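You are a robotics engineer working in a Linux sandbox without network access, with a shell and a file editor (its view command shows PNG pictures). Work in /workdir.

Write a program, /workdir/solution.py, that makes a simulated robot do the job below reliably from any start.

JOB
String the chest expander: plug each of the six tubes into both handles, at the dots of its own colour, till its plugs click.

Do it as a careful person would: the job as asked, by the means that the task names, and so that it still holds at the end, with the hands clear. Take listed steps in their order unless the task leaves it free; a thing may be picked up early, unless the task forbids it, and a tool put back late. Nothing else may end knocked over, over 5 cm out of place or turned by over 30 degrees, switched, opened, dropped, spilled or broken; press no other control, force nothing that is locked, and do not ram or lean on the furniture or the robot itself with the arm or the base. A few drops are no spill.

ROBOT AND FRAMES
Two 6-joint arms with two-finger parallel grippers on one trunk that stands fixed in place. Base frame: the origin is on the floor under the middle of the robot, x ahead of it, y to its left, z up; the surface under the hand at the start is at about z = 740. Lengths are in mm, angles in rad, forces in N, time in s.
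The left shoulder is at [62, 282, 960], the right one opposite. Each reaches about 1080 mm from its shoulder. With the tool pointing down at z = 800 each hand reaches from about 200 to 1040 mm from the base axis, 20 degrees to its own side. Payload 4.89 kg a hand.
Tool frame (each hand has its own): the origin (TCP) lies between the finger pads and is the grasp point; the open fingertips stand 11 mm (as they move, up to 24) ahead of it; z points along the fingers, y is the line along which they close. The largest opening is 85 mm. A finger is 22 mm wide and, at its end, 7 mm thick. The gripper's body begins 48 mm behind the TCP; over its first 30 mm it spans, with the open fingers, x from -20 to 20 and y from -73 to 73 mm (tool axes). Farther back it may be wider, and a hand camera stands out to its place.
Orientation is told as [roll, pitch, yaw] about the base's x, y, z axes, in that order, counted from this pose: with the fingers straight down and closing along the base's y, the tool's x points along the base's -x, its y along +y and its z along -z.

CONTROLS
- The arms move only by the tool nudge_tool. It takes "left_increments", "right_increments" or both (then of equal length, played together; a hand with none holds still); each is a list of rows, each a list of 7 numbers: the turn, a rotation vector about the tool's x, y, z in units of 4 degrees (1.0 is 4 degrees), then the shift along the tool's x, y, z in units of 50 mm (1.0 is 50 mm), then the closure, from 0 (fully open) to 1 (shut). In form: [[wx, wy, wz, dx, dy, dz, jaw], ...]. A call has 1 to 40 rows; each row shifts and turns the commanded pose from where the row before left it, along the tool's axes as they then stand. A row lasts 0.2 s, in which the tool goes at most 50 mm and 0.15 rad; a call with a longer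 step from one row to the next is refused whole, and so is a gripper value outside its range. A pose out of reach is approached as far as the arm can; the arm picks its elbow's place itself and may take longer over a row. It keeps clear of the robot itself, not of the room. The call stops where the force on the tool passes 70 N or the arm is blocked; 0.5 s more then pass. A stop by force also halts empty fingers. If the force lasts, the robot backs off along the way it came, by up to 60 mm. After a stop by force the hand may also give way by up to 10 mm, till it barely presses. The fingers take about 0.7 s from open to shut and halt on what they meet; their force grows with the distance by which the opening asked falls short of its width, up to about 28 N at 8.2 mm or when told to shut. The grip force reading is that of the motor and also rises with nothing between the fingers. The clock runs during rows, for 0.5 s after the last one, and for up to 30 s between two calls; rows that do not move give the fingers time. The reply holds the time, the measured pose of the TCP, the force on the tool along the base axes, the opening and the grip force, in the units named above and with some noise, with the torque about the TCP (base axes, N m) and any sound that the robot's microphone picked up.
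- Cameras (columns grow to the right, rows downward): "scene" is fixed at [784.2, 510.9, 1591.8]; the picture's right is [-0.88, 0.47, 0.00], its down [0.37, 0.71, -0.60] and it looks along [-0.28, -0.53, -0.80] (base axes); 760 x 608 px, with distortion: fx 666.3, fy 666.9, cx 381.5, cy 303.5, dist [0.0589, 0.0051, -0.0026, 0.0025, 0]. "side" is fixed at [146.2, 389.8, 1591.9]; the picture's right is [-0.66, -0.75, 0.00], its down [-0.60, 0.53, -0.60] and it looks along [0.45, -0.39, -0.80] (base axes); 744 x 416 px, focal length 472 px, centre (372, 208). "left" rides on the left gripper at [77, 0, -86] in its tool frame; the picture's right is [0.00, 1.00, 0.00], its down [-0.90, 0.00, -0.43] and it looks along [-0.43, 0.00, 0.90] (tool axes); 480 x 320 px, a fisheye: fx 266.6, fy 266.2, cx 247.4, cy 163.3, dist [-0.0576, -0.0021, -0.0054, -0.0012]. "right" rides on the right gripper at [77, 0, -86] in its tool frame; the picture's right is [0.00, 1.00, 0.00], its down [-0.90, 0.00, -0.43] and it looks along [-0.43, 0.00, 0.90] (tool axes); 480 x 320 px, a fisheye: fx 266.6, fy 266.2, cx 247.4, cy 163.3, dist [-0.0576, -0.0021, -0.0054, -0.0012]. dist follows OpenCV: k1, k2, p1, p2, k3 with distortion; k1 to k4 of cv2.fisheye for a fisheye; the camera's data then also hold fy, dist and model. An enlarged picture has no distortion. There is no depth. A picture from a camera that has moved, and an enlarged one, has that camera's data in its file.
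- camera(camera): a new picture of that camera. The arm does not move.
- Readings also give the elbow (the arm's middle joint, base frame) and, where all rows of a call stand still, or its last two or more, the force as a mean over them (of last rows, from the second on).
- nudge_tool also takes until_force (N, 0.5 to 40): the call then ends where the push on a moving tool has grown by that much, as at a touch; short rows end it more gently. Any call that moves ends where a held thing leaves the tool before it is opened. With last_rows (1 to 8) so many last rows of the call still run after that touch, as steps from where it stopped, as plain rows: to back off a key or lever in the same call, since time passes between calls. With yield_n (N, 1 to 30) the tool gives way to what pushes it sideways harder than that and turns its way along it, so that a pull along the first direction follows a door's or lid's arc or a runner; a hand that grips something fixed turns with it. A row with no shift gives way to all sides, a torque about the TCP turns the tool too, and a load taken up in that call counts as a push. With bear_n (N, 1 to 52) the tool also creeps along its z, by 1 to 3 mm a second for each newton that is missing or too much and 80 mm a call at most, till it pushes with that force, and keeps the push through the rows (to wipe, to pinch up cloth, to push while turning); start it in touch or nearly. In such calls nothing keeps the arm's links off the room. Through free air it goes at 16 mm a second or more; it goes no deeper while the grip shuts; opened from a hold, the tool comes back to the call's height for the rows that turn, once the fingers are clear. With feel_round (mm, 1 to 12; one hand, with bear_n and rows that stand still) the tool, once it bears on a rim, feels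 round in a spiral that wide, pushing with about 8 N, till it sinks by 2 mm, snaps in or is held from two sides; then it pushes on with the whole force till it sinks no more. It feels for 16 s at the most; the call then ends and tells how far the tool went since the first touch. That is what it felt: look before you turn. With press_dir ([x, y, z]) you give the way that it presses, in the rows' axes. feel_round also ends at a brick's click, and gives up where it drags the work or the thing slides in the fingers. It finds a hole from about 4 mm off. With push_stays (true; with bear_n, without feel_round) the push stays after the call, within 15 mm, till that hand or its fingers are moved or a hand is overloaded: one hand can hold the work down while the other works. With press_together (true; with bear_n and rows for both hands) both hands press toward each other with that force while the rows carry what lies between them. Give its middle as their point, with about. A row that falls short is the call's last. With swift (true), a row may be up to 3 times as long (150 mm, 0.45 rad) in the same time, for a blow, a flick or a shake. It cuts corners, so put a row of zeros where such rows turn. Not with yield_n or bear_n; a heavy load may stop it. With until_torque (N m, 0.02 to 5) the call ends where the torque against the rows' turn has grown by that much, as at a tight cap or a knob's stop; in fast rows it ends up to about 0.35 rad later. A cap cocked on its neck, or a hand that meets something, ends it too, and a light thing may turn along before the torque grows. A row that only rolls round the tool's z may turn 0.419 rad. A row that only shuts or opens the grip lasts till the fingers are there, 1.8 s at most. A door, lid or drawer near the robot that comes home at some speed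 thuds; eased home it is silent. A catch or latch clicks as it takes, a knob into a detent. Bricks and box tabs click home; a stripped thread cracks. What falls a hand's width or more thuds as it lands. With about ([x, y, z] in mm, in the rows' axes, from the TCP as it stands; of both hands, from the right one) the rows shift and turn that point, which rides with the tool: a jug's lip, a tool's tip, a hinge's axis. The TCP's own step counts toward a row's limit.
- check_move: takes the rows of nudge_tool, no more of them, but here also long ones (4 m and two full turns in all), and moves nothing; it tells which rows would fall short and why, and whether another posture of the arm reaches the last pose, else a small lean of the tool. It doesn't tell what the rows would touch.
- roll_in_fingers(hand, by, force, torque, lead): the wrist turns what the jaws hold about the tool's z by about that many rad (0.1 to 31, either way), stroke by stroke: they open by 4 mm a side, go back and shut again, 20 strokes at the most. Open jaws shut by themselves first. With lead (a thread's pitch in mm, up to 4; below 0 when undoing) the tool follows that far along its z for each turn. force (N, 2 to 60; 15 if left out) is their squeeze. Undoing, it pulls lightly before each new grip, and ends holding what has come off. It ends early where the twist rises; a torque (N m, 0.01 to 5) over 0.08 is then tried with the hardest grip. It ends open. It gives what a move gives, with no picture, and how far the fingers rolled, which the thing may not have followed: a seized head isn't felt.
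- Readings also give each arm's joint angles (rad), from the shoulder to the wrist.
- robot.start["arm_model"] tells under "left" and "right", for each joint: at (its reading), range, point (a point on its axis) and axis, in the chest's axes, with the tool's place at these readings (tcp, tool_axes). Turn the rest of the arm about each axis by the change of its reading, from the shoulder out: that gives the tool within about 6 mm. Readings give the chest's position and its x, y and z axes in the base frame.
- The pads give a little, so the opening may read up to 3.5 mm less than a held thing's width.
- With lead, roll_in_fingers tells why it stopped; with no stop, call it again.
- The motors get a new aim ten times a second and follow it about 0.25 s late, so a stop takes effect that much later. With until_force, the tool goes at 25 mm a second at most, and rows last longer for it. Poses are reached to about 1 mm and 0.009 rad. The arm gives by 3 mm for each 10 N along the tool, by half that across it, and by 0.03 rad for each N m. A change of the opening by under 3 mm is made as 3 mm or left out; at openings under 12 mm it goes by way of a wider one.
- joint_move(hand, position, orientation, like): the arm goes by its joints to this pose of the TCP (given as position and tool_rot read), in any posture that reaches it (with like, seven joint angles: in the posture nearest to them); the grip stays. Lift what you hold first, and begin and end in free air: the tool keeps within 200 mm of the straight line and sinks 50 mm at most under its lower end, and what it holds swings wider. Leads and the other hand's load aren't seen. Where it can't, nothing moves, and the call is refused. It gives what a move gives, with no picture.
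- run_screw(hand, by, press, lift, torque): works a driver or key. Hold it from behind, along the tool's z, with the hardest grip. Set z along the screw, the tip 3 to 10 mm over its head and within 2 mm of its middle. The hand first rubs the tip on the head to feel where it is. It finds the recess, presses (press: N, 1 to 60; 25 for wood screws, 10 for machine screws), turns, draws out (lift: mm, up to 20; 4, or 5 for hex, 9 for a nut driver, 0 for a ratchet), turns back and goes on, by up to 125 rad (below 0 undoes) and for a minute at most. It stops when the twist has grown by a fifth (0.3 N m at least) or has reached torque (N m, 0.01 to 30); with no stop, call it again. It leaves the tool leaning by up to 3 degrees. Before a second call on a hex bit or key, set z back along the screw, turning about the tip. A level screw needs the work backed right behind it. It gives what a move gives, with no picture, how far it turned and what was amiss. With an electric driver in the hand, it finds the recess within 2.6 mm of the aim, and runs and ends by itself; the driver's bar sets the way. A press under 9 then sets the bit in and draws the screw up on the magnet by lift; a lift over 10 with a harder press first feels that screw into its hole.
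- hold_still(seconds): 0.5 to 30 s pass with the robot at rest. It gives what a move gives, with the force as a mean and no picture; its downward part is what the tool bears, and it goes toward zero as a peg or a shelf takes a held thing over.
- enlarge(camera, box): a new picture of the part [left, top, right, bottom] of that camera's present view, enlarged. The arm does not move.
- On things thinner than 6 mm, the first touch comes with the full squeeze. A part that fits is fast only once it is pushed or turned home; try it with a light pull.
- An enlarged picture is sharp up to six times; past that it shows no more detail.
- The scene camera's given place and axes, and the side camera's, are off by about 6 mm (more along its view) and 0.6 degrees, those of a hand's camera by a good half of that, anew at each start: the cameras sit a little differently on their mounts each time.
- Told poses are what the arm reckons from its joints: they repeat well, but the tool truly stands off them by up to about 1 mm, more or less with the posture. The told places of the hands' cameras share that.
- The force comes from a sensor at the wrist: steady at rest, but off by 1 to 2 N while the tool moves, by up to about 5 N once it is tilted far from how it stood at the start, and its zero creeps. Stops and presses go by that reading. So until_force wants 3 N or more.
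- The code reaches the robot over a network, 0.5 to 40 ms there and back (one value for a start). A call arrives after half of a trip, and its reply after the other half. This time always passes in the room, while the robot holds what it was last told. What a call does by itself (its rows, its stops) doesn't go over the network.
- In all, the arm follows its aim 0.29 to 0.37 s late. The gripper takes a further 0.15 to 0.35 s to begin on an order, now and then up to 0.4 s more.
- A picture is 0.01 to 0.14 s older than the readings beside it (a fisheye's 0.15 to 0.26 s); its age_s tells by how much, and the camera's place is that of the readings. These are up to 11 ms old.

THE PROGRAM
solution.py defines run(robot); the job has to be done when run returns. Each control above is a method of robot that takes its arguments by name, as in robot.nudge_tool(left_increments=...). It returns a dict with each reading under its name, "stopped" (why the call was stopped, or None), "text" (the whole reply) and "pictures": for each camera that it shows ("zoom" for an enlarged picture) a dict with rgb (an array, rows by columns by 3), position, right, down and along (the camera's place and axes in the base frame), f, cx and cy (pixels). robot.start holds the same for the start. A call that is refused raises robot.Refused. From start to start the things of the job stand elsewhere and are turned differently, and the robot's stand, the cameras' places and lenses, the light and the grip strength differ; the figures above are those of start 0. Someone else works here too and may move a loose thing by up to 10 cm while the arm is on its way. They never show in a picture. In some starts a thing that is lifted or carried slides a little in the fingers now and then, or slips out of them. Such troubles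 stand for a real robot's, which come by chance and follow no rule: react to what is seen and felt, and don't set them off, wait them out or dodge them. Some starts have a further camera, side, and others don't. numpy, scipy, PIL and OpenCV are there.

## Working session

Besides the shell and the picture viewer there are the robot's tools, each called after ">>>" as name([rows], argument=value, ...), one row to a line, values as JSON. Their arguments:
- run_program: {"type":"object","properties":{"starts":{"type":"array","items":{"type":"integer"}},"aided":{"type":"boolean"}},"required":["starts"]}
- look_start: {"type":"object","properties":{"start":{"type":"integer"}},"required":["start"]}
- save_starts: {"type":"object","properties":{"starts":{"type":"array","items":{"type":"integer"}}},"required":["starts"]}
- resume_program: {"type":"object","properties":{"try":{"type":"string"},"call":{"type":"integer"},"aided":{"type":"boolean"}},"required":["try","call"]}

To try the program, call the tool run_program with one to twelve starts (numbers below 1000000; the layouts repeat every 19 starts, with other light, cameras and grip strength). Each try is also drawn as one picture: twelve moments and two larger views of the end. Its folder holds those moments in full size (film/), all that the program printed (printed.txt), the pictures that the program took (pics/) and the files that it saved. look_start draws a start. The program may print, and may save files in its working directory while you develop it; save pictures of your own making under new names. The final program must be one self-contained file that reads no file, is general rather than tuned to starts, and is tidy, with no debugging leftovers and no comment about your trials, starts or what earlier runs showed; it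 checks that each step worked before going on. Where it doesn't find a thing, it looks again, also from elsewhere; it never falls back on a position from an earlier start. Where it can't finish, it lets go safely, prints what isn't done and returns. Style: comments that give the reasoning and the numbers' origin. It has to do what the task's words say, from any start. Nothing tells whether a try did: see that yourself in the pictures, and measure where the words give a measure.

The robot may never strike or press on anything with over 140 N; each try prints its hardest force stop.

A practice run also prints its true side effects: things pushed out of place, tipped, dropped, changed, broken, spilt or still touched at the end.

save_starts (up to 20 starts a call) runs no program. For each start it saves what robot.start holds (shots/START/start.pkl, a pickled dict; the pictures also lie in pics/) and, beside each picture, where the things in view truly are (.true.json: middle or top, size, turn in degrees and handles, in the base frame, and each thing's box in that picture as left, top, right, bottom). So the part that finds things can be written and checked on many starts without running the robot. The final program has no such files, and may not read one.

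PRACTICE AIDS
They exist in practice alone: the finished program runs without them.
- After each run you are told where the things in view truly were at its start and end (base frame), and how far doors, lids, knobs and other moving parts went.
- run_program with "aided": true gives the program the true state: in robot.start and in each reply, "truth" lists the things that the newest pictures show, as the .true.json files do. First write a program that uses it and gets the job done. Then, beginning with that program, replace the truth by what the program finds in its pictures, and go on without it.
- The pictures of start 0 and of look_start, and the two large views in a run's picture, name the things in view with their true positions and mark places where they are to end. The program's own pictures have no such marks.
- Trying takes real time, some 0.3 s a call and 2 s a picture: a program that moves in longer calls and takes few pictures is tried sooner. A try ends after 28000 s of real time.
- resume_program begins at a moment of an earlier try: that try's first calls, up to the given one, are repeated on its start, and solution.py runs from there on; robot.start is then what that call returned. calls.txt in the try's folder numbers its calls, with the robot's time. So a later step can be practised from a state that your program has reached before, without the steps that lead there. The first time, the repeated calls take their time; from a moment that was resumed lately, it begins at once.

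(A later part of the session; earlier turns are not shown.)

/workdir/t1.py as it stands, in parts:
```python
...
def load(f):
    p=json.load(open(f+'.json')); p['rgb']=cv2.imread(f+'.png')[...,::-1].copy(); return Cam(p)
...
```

View /workdir/v/a.png

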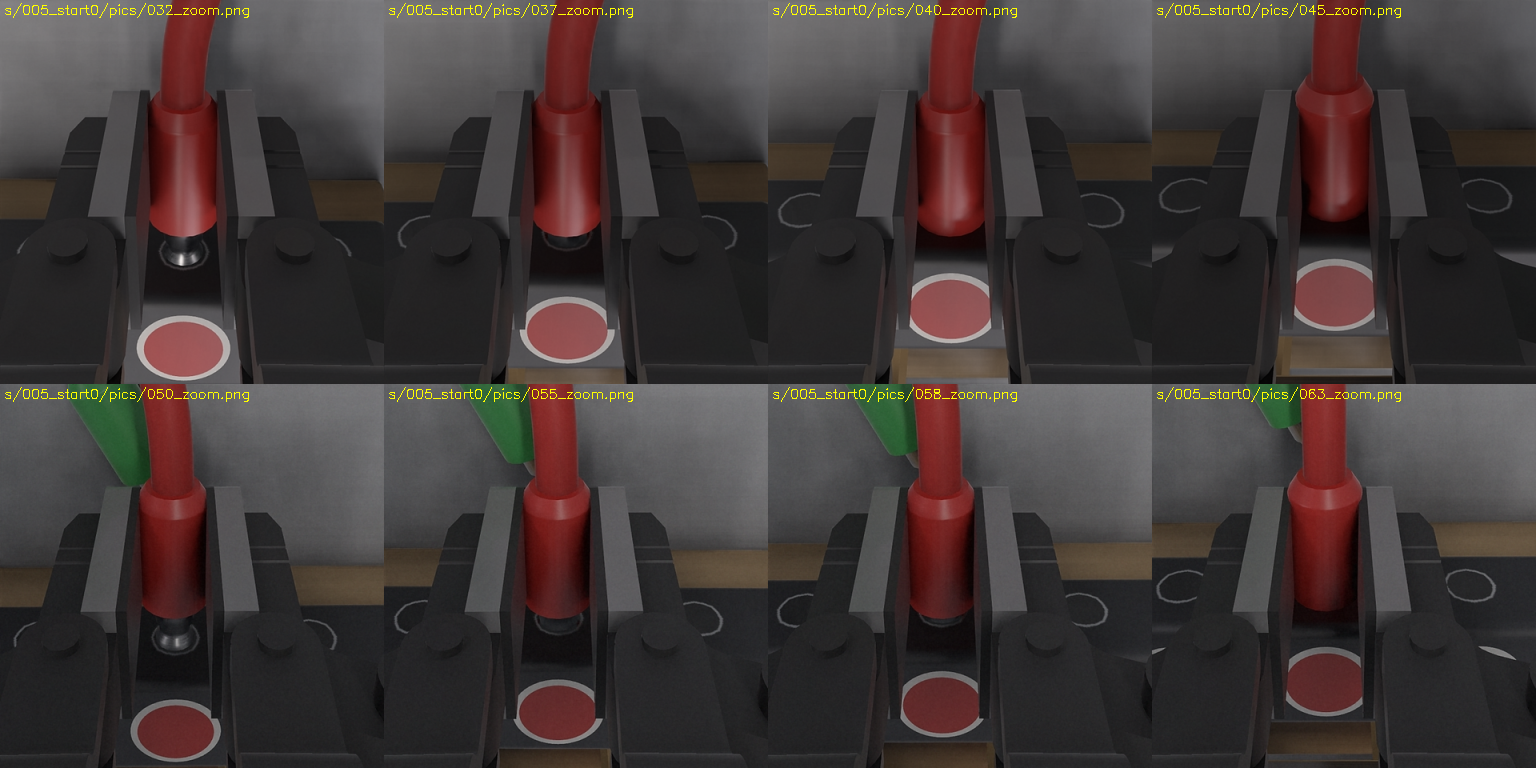

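```bash
mkdir -p /workdir/src; cd /workdir/src; cat > a_head.py <<'E'
"""Strings the chest expander: six coloured tubes go between two clamped handles.

Plan: find the handles, and calibrate each hand's camera on its handle's dots.
Then, over and over: survey the table, take a tube that lies on top with one
hand at each plug, carry it to the dots of its colour and push each plug home
till it snaps. A tube whose plugs are hemmed in, or whose lane is still crossed
by a loose tube, is first laid on a free part of the table.

Lengths are in mm, angles in rad, forces in N.
"""
import copy

import cv2
import numpy as np
from scipy import ndimage
from scipy.optimize import least_squares, linear_sum_assignment
from scipy.spatial import cKDTree
from scipy.spatial.transform import Rotation
from scipy.sparse import coo_matrix
from scipy.sparse.csgraph import dijkstra

HANDS = ("left", "right")
SIDE = {"left": 1.0, "right": -1.0}
EX, EY, EZ = np.eye(3)

# The robot, from its description.
TABLE = 740.0
TOOL_DOWN = np.diag([-1.0, 1.0, -1.0])
MOUNT_AT = np.array([77.0, 0.0, -86.0])
MOUNT_AXES = np.array([[0.0, 1.0, 0.0], [-0.9028, 0.0, -0.43], [-0.43, 0.0, 0.9028]])
FULL_OPENING = 85.0

# The handles, measured in calibrated close-ups.
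DOT_HEIGHT = 42.5        # the dots lie this far over the table
DOT_PITCH = 29.0
DOT_RING = 8.5           # radius of the white ring round a dot
FACE = 13.0              # the bar's inner face stands this far in front of the dots
SOCKET_DROP = 13.2       # and a socket's axis this far under them
HANDLE_SPAN = (330.0, 450.0)   # a tube of 395 mm fits only rows of dots this far apart
E
cat > b_geom.py <<'E'


# ---------------------------------------------------------------- geometry

def unit(v):
    v = np.asarray(v, float)
    return v / np.maximum(np.linalg.norm(v, axis=-1, keepdims=True), 1e-12)


def heading(angle):
    return np.array([np.cos(angle), np.sin(angle), 0.0])


def angle_of(v):
    return float(np.arctan2(v[1], v[0]))


def wrap(angle):
    return (angle + np.pi) % (2 * np.pi) - np.pi


def tool_axes(yaw, tilt=0.0):
    """Fingers down, the camera looking towards `yaw`; tilt swings the wrist that way."""
    return (Rotation.from_rotvec(yaw * EZ).as_matrix() @ TOOL_DOWN
            @ Rotation.from_rotvec(tilt * EY).as_matrix())


class View:
    """A picture and the camera that took it."""

    def __init__(self, picture):
        self.rgb = picture.get("rgb")
        self.at = np.array(picture["position"], float)
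        self.axes = np.array([picture["right"], picture["down"], picture["along"]], float)
        self.focal = np.array([picture["f"], picture.get("fy", picture["f"])], float)
        self.centre = np.array([picture["cx"], picture["cy"]], float)
        self.fisheye = picture.get("model") == "fisheye"
        self.dist = picture.get("dist")

    def placed(self, pose, mount):
        """The same picture, its camera placed from a tool pose and a mount."""
        view = copy.copy(self)
        view.pose = pose
        view.at = pose[0] + pose[1] @ mount[0]
        view.axes = mount[1] @ pose[1].T
        return view

    def project(self, points):
        q = (np.asarray(points, float) - self.at) @ self.axes.T
        xy = q[..., :2] / np.maximum(q[..., 2:], 1e-3)
        if self.dist is not None:
            r2 = (xy ** 2).sum(-1, keepdims=True)
            if self.fisheye:
                t = np.minimum(np.arctan(np.sqrt(r2)), 1.25)
                xy = unit(xy) * t * np.polyval([*self.dist[::-1], 1.0], t * t)
            else:
                k1, k2, p1, p2, k3 = self.dist
                tangential = np.array([p2, p1])
                xy = (xy * (np.polyval([k3, k2, k1, 1.0], r2) + 2 * (xy @ tangential)[..., None])
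                      + r2 * tangential)
        return xy * self.focal + self.centre

    def sample(self, image, points, outside=0.0):
        """The values of `image` (shaped like this picture) at a 2-D array of points."""
        uv = np.clip(self.project(points), -1e4, 1e4).astype(np.float32)
        return cv2.remap(image, uv[..., 0], uv[..., 1], cv2.INTER_LINEAR,
                         borderMode=cv2.BORDER_CONSTANT, borderValue=(outside,) * 3)
E
cat > c_arms.py <<'E'


# ---------------------------------------------------------------- the arms

class Arms:
    """Turns target poses into rows, and takes pictures with calibrated cameras."""

    def __init__(self, robot):
        self.robot = robot
        self.reply = robot.start
        self.aim = {h: self.pose(h) for h in HANDS}
        self.opening = {h: FULL_OPENING for h in HANDS}
        self.mount = {h: (MOUNT_AT, MOUNT_AXES) for h in HANDS}
        self.lens = {h: View(robot.start["pictures"][h]) for h in HANDS}

    def pose(self, hand):
        turn = Rotation.from_euler("xyz", self.reply[hand + "_tool_rot"]).as_matrix()
        return np.array(self.reply[hand + "_position"], float), turn @ TOOL_DOWN

    def force(self, hand):
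        return np.array(self.reply[hand + "_force"], float)

    def width(self, hand):
        return float(self.reply[hand + "_gripper_width"])

    def rows(self, hand, path):
        rows, (at, axes) = [], self.aim[hand]
        closure = float(np.clip(1 - self.opening[hand] / FULL_OPENING, 0, 1))
        for new_at, new_axes in path:
            turn = Rotation.from_matrix(axes.T @ new_axes).as_rotvec() / np.radians(4)
            rows.append([*map(float, turn), *map(float, axes.T @ (new_at - at) / 50), closure])
            at, axes = new_at, new_axes
        return rows

    def paths(self, targets, step):
        """Straight, eased paths of equal length from the aims to the targets."""
        turns = {h: Rotation.from_matrix(targets[h][1] @ self.aim[h][1].T).as_rotvec()
                 for h in targets}
        for h, turn in turns.items():
            # The wrist can't pass through pointing backwards: go round by the front.
            before, after = (angle_of(-p[1][:, 0]) for p in (self.aim[h], targets[h]))
            if abs(after - before) > np.pi and np.linalg.norm(turn) > 1e-6:
                turns[h] = turn - 2 * np.pi * unit(turn)
        need = max(max(np.linalg.norm(targets[h][0] - self.aim[h][0]) / step,
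                       np.linalg.norm(turns[h]) / 0.14) for h in targets)
        speeds = np.ones(max(1, int(np.ceil(need))))
        if need > 2:
            speeds = np.r_[0.3, 0.7, np.ones(int(np.ceil(need)) - 2), 0.7, 0.3]
        shares = np.cumsum(speeds) / speeds.sum()
        return {h: [(self.aim[h][0] + s * (targets[h][0] - self.aim[h][0]),
                     Rotation.from_rotvec(s * turns[h]).as_matrix() @ self.aim[h][1])
                    for s in shares] for h in targets}

    def follow(self, paths, free=True, **options):
        """Plays the paths. Returns False if a force or a block stopped them."""
        count = len(next(iter(paths.values())))
        for first in range(0, count, 40):
            part = {h: p[first:first + 40] for h, p in paths.items()}
            rows = {h + "_increments": self.rows(h, p) for h, p in part.items()}
            self.reply = self.robot.nudge_tool(**rows, **options)
            stopped = bool(self.reply["stopped"])
            for h, p in part.items():
                at, axes = self.pose(h)
                miss = Rotation.from_matrix(axes @ p[-1][1].T).as_rotvec()
                # The robot keeps its own aim between calls. Poses are reached to 1 mm
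                # and 0.009 rad, so a small miss is mostly scatter and is taken over
                # only in part; under load it is the arm giving way, and not at all.
                share = 0.3 if free else 0.0
                if stopped or np.linalg.norm(at - p[-1][0]) > (3 if free else 15):
                    share = 1.0
                self.aim[h] = (p[-1][0] + share * (at - p[-1][0]),
                               Rotation.from_rotvec(share * miss).as_matrix() @ p[-1][1])
            if stopped:
                return False
        return True

    def move(self, targets, step=45.0, rest=0, **options):
        """Moves the hands together; `rest` rows of standing still follow."""
        paths = {h: p + p[-1:] * rest for h, p in self.paths(targets, step).items()}
        return self.follow(paths, **options)

    def shift(self, shifts, **options):
        return self.move({h: (self.aim[h][0] + s, self.aim[h][1]) for h, s in shifts.items()},
                         **options)

    def set_opening(self, openings):
        self.opening.update(openings)
        self.follow({h: [self.aim[h]] * 3 for h in openings}, free=False)

    def look(self, hand, points=None):
        """A picture of the hand's camera, enlarged on `points` if they are given.

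        A picture is up to 0.26 s old, so the move before it ends with two still rows.
        """
        pose = self.pose(hand)
        if points is None:
            reply = self.robot.camera(camera=hand)
        else:
            lens = self.lens[hand].placed(pose, self.mount[hand])
            uv, size = lens.project(points), np.array(lens.rgb.shape[1::-1])
            low = np.clip(np.floor(uv.min(0)), 0, size - 40)
            high = np.clip(np.ceil(uv.max(0)), low + 40, size)
            reply = self.robot.enlarge(camera=hand, box=[int(v) for v in (*low, *high)])
        return View(next(iter(reply["pictures"].values()))).placed(pose, self.mount[hand])
E
cat > d_handles.py <<'E'


# ---------------------------------------------------------------- the handles

class Handle:
    """A row of six dots. `inward` points at the other handle, `along` away from the robot."""

    def __init__(self, centre, inward):
        self.centre = np.array(centre, float)
        self.inward = unit(inward)
        self.along = np.cross(EZ, self.inward)
        self.along *= np.sign(self.along[0])
        self.colours = None

    def point(self, along, inward, up=0.0):
        return self.centre + along * self.along + inward * self.inward + up * EZ

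    def dots(self):
        return np.array([self.point((k - 2.5) * DOT_PITCH, 0) for k in range(6)])

    def socket(self, colour):
        return self.dots()[self.colours.index(colour)] + FACE * self.inward - SOCKET_DROP * EZ


def plane_grid(centre, axis_a, axis_b, half_a, half_b, step):
    a = np.arange(-round(half_a / step), round(half_a / step) + 1) * step
    b = np.arange(-round(half_b / step), round(half_b / step) + 1) * step
    return centre + a[None, :, None] * axis_a + b[:, None, None] * axis_b


def find_dot_rows(view):
    """Rows of six white rings in a picture, as (score, centre, angle of the row)."""
    step = 1.5
    grid = plane_grid(np.array([680.0, 0.0, TABLE + DOT_HEIGHT]), EX, EY, 450, 600, step)
    # The least of the three channels leaves the rings bright and the colours dark.
    image = np.log(view.sample(view.rgb.min(2).astype(np.float32), grid) + 15)
    r = np.linalg.norm(plane_grid(np.zeros(3), EX, EY, 13.5, 13.5, step), axis=-1)
    ring = np.exp(-((r - DOT_RING) / 2.0) ** 2).astype(np.float32)
    match = cv2.matchTemplate(image, ring, cv2.TM_CCOEFF_NORMED)
    grid = grid[9:-9, 9:-9]
    match = cv2.dilate(np.nan_to_num(match), np.ones((3, 3), np.uint8))
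    best, best_angle = np.zeros_like(match), np.zeros_like(match)
    for angle in np.radians(np.arange(-60, 60.1, 1.5)):
        total = np.zeros_like(match)
        for k in range(6):
            d = (k - 2.5) * DOT_PITCH / step * heading(angle)
            total += cv2.warpAffine(match, np.float32([[1, 0, -d[0]], [0, 1, -d[1]]]),
                                    match.shape[::-1]) / 6
        best_angle[total > best] = angle
        best = np.maximum(best, total)
    found = []
    for _ in range(2):
        i, j = np.unravel_index(best.argmax(), best.shape)
        if best[i, j] > 0.45:
            found.append((float(best[i, j]), grid[i, j], float(best_angle[i, j])))
        best[np.linalg.norm(grid - grid[i, j], axis=-1) < 150] = 0
    return found


def pair_handles(rows):
    """The best two rows that face each other, as a Handle for each hand; or None."""
    best, best_score = None, 0.0
    for score_a, a, angle_a in rows:
        for score_b, b, angle_b in rows:
            across = unit(a - b)
            facing = max(abs(across @ heading(angle_a)), abs(across @ heading(angle_b))) < 0.12
            apart = HANDLE_SPAN[0] < np.linalg.norm(a - b) < HANDLE_SPAN[1]
            if facing and apart and a[1] > b[1] and score_a + score_b > best_score:
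                best_score = score_a + score_b
                best = {"left": Handle(a, -across), "right": Handle(b, across)}
    return best


def find_rings(view, handle, search):
    """The middles of the six rings near where `handle` has them, and the worst match."""
    step = 0.25
    r = np.linalg.norm(plane_grid(np.zeros(3), EX, EY, 11.5, 11.5, step), axis=-1)
    narrow, wide = (np.exp(-((r - DOT_RING) / w) ** 2) for w in (0.7, 1.6))
    ring = (narrow / narrow.sum() - wide / wide.sum()).astype(np.float32)
    grey = view.rgb.min(2).astype(np.float32)
    grids = [plane_grid(dot, handle.along, handle.inward, 11.5 + search, 11.5 + search, step)
             for dot in handle.dots()]
    matches = [cv2.matchTemplate(view.sample(grey, g), ring, cv2.TM_CCOEFF_NORMED) for g in grids]
    middles, scores = [], []
    for grid, match in zip(grids, matches):
        i, j = np.unravel_index(match[1:-1, 1:-1].argmax(), match[1:-1, 1:-1].shape)
        near = np.maximum(match[i:i + 3, j:j + 3], 1e-3)
        weight = near - near.min() + 1e-6
        patch = grid[i + 46:i + 49, j + 46:j + 49]
        middles.append((patch * weight[..., None]).sum((0, 1)) / weight.sum())
        scores.append(near[1, 1])
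    return np.array(middles), float(min(scores))


def fit_mount(sightings, handle):
    """The camera's mount and the handle's place that explain all sightings of the dots.

    The mount is told to about 4 mm and 0.006 rad; a dot is seen to about 0.15 mm.
    Returns the mount, the handle and the mean miss in mm.
    """
    def unpack(x):
        mount = (MOUNT_AT + x[:3], Rotation.from_rotvec(x[3:6]).as_matrix() @ MOUNT_AXES)
        return mount, Handle(handle.centre + x[6:9], heading(angle_of(handle.inward) + x[9]))

    def misses(x):
        mount, placed = unpack(x)
        seen = [(view.placed(view.pose, mount).project(placed.dots()) - uv)
                * np.linalg.norm(view.at - placed.centre) / view.focal for view, uv in sightings]
        height = placed.centre[2] - TABLE - DOT_HEIGHT
        return np.r_[np.ravel(seen) / 0.15, x[:3] / 4, x[3:6] / 0.006, height / 0.5]

    fit = least_squares(misses, np.zeros(10), loss="soft_l1",
                        x_scale=[1, 1, 1, .01, .01, .01, 1, 1, 1, .01])
    return *unpack(fit.x), 0.15 * float(np.sqrt(np.mean(fit.fun[:-7] ** 2)))
E
cd ..; cat > t5.py <<'E'
exec(''.join(open(f'src/{f}.py').read() for f in ('a_head','b_geom','c_arms','d_handles')))
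import pickle,time,json,glob
np.set_printoptions(suppress=True,linewidth=200,precision=1)
H={}
for s in range(19):
    st=pickle.load(open(f'shots/{s}/start.pkl','rb')); rows=[]; t=time.time(); txt=''
    for c,p in st['pictures'].items():
        r=find_dot_rows(View(p)); rows+=r; txt+=f' {c}:'+','.join(f'{a[0]:.2f}' for a in r)
    h=pair_handles(rows)
    if h is None: print(s,'none',txt); continue
    mid=(h['left'].centre+h['right'].centre)/2
    P=np.array([t['centre'] for f in glob.glob(f'shots/{s}/pics/*.true.json') for t in json.load(open(f))['things'] if 'plug' in t['name']])-mid
    print(s,mid[:2],round(np.linalg.norm(h['left'].centre-h['right'].centre)),round(np.degrees(angle_of(h['left'].along)),1),txt,round(time.time()-t,1),P.min(0)[:2],P.max(0)[:2])
E
python3 t5.py
```

```text
0 [814.2 -76.5] 387 0.2  scene:0.85,0.80 right:0.74,0.73 left:0.66,0.65 side:0.80,0.50 2.6 [-357.2 -249.5] [-48.2 298.5]
1 [913.2 -73.5] 387 2.4  scene:0.79,0.69 right:0.61,0.61 left:0.67,0.62 side:0.76,0.70 2.5 [-375.2 -223.5] [-63.2 298.5]
2 [864.5 -68.2] 380 0.9  scene:0.84,0.72 right:0.81,0.74 left:0.62 side:0.71,0.63 2.5 [-412.5 -237.8] [-50.5 299.2]
3 [860.  -68.2] 386 -0.4  scene:0.85,0.68 right:0.75 left:0.55 side:0.85,0.82 2.5 [-398.  -190.8] [-81.  250.2]
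4 [ 759.5 -171.8] 380 -1.4  scene:0.79,0.66 right:0.73,0.71 left:0.60,0.47 side:0.60 2.6 [-401.5 -193.2] [-39.5 332.8]
5 [ 814.2 -135.8] 377 -1.6  scene:0.82,0.61 right:0.76,0.52 left:0.63,0.61 side:0.69,0.65 2.5 [-399.2 -208.2] [-47.2 308.8]
6 [860.8 -97.5] 399 -0.2  scene:0.85,0.78 right:0.59,0.56 left:0.71,0.58 side:0.74,0.63 2.5 [-337.8 -198.5] [-98.8 329.5]
7 [857.8 -66.8] 386 0.7  scene:0.84,0.68 right:0.65,0.58 left:0.70,0.68 side:0.81,0.64 2.5 [-331.8 -241.2] [ 97.2 248.8]
8 [ 809.8 -114.8] 383 -0.7  scene:0.84,0.73 right:0.71,0.71 left:0.53 side:0.81,0.67 2.4 [-368.8 -229.2] [-43.8 309.8]
9 [859.2 -75.8] 392 -0.2  scene:0.82,0.67 right:0.63,0.59 left:0.66 side:0.63,0.60 2.5 [-399.2 -226.2] [ -5.2 283.8]
10 [815.  -70.5] 390 0.0  scene:0.80,0.67 right:0.80,0.69 left:0.69,0.52 side:0.72,0.67 2.6 [-355.  -150.5] [-58.  292.5]
11 [ 807.5 -162.8] 380 -0.5  scene:0.82,0.71 right:0.59,0.59 left:0.63,0.56 side:0.63,0.58 2.6 [-366.5 -245.2] [-40.5 271.8]
12 [ 859.2 -118.5] 384 -0.7  scene:0.84,0.63 right:0.65,0.62 left:0.61,0.60 side:0.76,0.69 2.6 [-316.2 -203.5] [-92.2 286.5]
13 [859.2 -81. ] 393 0.2  scene:0.85,0.75 right:0.66 left:0.54 side:0.79,0.76 2.6 [-363.2 -119. ] [-46.2 340. ]
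14 [ 811.2 -109.5] 360 -0.2  scene:0.76,0.63 right:0.62,0.58 left:0.69,0.63 side:0.72,0.71 2.6 [-330.2 -197.5] [ 64.8 289.5]
15 [868.2 -53.2] 383 0.7  scene:0.82,0.71 right:0.63,0.46 left:0.61,0.51 side:0.67,0.61 2.6 [-368.2 -184.8] [-92.2 278.2]
16 [ 757.2 -169.5] 378 0.7  scene:0.82,0.68 right:0.66,0.54 left:0.70,0.65 side:0.74,0.66 2.4 [-322.2 -259.5] [-58.2 271.5]
17 [855.5 -79.5] 414 1.2  scene:0.86,0.73 right:0.71,0.57 left:0.66,0.58 side:0.83,0.70 2.5 [-370.5 -228.5] [106.5 292.5]
18 [ 819.5 -123.8] 398 0.0  scene:0.87,0.69 right:0.77,0.73 left:0.62 side:0.86,0.83 2.5 [-369.5 -230.2] [-32.5 268.8]
```

```bash
cd /workdir; python3 - <<'E'
s=open('src/d_handles.py').read()
a=s.index('def find_rings'); b=s.index('def fit_mount')
s=s[:a]+'''def find_rings(view, handle):
    """The middles of the six rings within 30 mm of where `handle` has them, or None."""
    step, half, search = 0.25, 46, 120
    r = np.linalg.norm(plane_grid(np.zeros(3), EX, EY, half * step, half * step, step), axis=-1)
    narrow, wide = (np.exp(-((r - DOT_RING) / w) ** 2) for w in (0.7, 1.6))
    ring = (narrow / narrow.sum() - wide / wide.sum()).astype(np.float32)
    grey = view.rgb.min(2).astype(np.float32)
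    reach = (half + search) * step
    grids = [plane_grid(dot, handle.along, handle.inward, reach, reach, step)
             for dot in handle.dots()]
    matches = [np.nan_to_num(cv2.matchTemplate(view.sample(grey, g), ring, cv2.TM_CCOEFF_NORMED))
               for g in grids]
    # First the shift that suits all six, so that no ring is taken for its neighbour.
    together = sum(cv2.dilate(m, np.ones((33, 33), np.uint8)) for m in matches)
    near = np.zeros(together.shape, np.uint8)
    near[np.unravel_index(cv2.blur(together, (21, 21)).argmax(), together.shape)] = 1
    near = cv2.dilate(near, np.ones((57, 57), np.uint8))
    middles = []
    for grid, match in zip(grids, matches):
        match = match * near
        if match.max() < 0.35:
            return None
        weight = np.maximum(match - 0.8 * match.max(), 0)
        middles.append((grid[half:-half, half:-half] * weight[..., None]).sum((0, 1)) / weight.sum())
    return np.array(middles)


'''+s[b:]
open('src/d_handles.py','w').write(s)
E
cat > ex5.py <<'E'

import pickle
def aim_camera(target, yaw, tilt, distance):
    axes = tool_axes(yaw, tilt)
    return target - axes @ (MOUNT_AXES[2] * distance + MOUNT_AT), axes

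def run(robot):
    arms=Arms(robot); log={}
    rows=[r for p in robot.start['pictures'].values() for r in find_dot_rows(View(p))]
    handles=pair_handles(rows)
    out={h:angle_of(-handles[h].inward) for h in HANDS}
    arms.move({h:(handles[h].point(0,20,220),tool_axes(out[h])) for h in HANDS})
    S={h:[] for h in HANDS}
    for yaw,tilt,d in [(0,0,300),(0,-.35,200),(0.7,0,200),(-1.4,0,200),(0,.2,200)]:
        ok=arms.move({h:aim_camera(handles[h].centre,out[h]+SIDE[h]*yaw,tilt,d) for h in HANDS},rest=2)
        for h in HANDS:
            H=handles[h]
            v=arms.look(h,[H.point(a,b) for a in (-115,115) for b in (-40,40)])
            m=find_rings(v,H)
            if m is None: print('no rings',h,yaw,tilt); continue
            S[h].append((v,v.project(m)))
            arms.mount[h],handles[h],miss=fit_mount(S[h],H)
            print(h,ok,np.round(arms.mount[h][0]-MOUNT_AT,2),np.round(handles[h].centre,2),round(angle_of(handles[h].along),4),round(miss,3))
    log['handles']={h:(handles[h].centre,handles[h].inward) for h in HANDS}; log['mount']=arms.mount
    log['cal']={h:[(v.__dict__,uv) for v,uv in S[h]] for h in HANDS}
    mid=(handles['left'].centre+handles['right'].centre)/2; U=handles['left'].along; V=handles['right'].inward
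    print('span',np.linalg.norm(handles['left'].centre-handles['right'].centre))
    base=mid-200*U+30*V; base[2]=TABLE
    T={}
    for h in HANDS:
        axes=tool_axes(out[h],0.12); T[h]=(base+SIDE[h]*140*V+470*EZ-axes@MOUNT_AT,axes)
    print(arms.move(T,rest=2),arms.reply['stopped'])
    log['survey']=[]
    for h in HANDS:
        for a,b in ((-340,10),(-10,340)):
            v=arms.look(h,[base+x*U+SIDE[h]*y*V for x in (a,b) for y in (0,350)])
            log['survey'].append((h,v.__dict__))
    log['base']=base
    pickle.dump(log,open('log.pkl','wb'))
E
cat src/[a-d]_*.py ex5.py > solution.py
```

```text
(no output)
```

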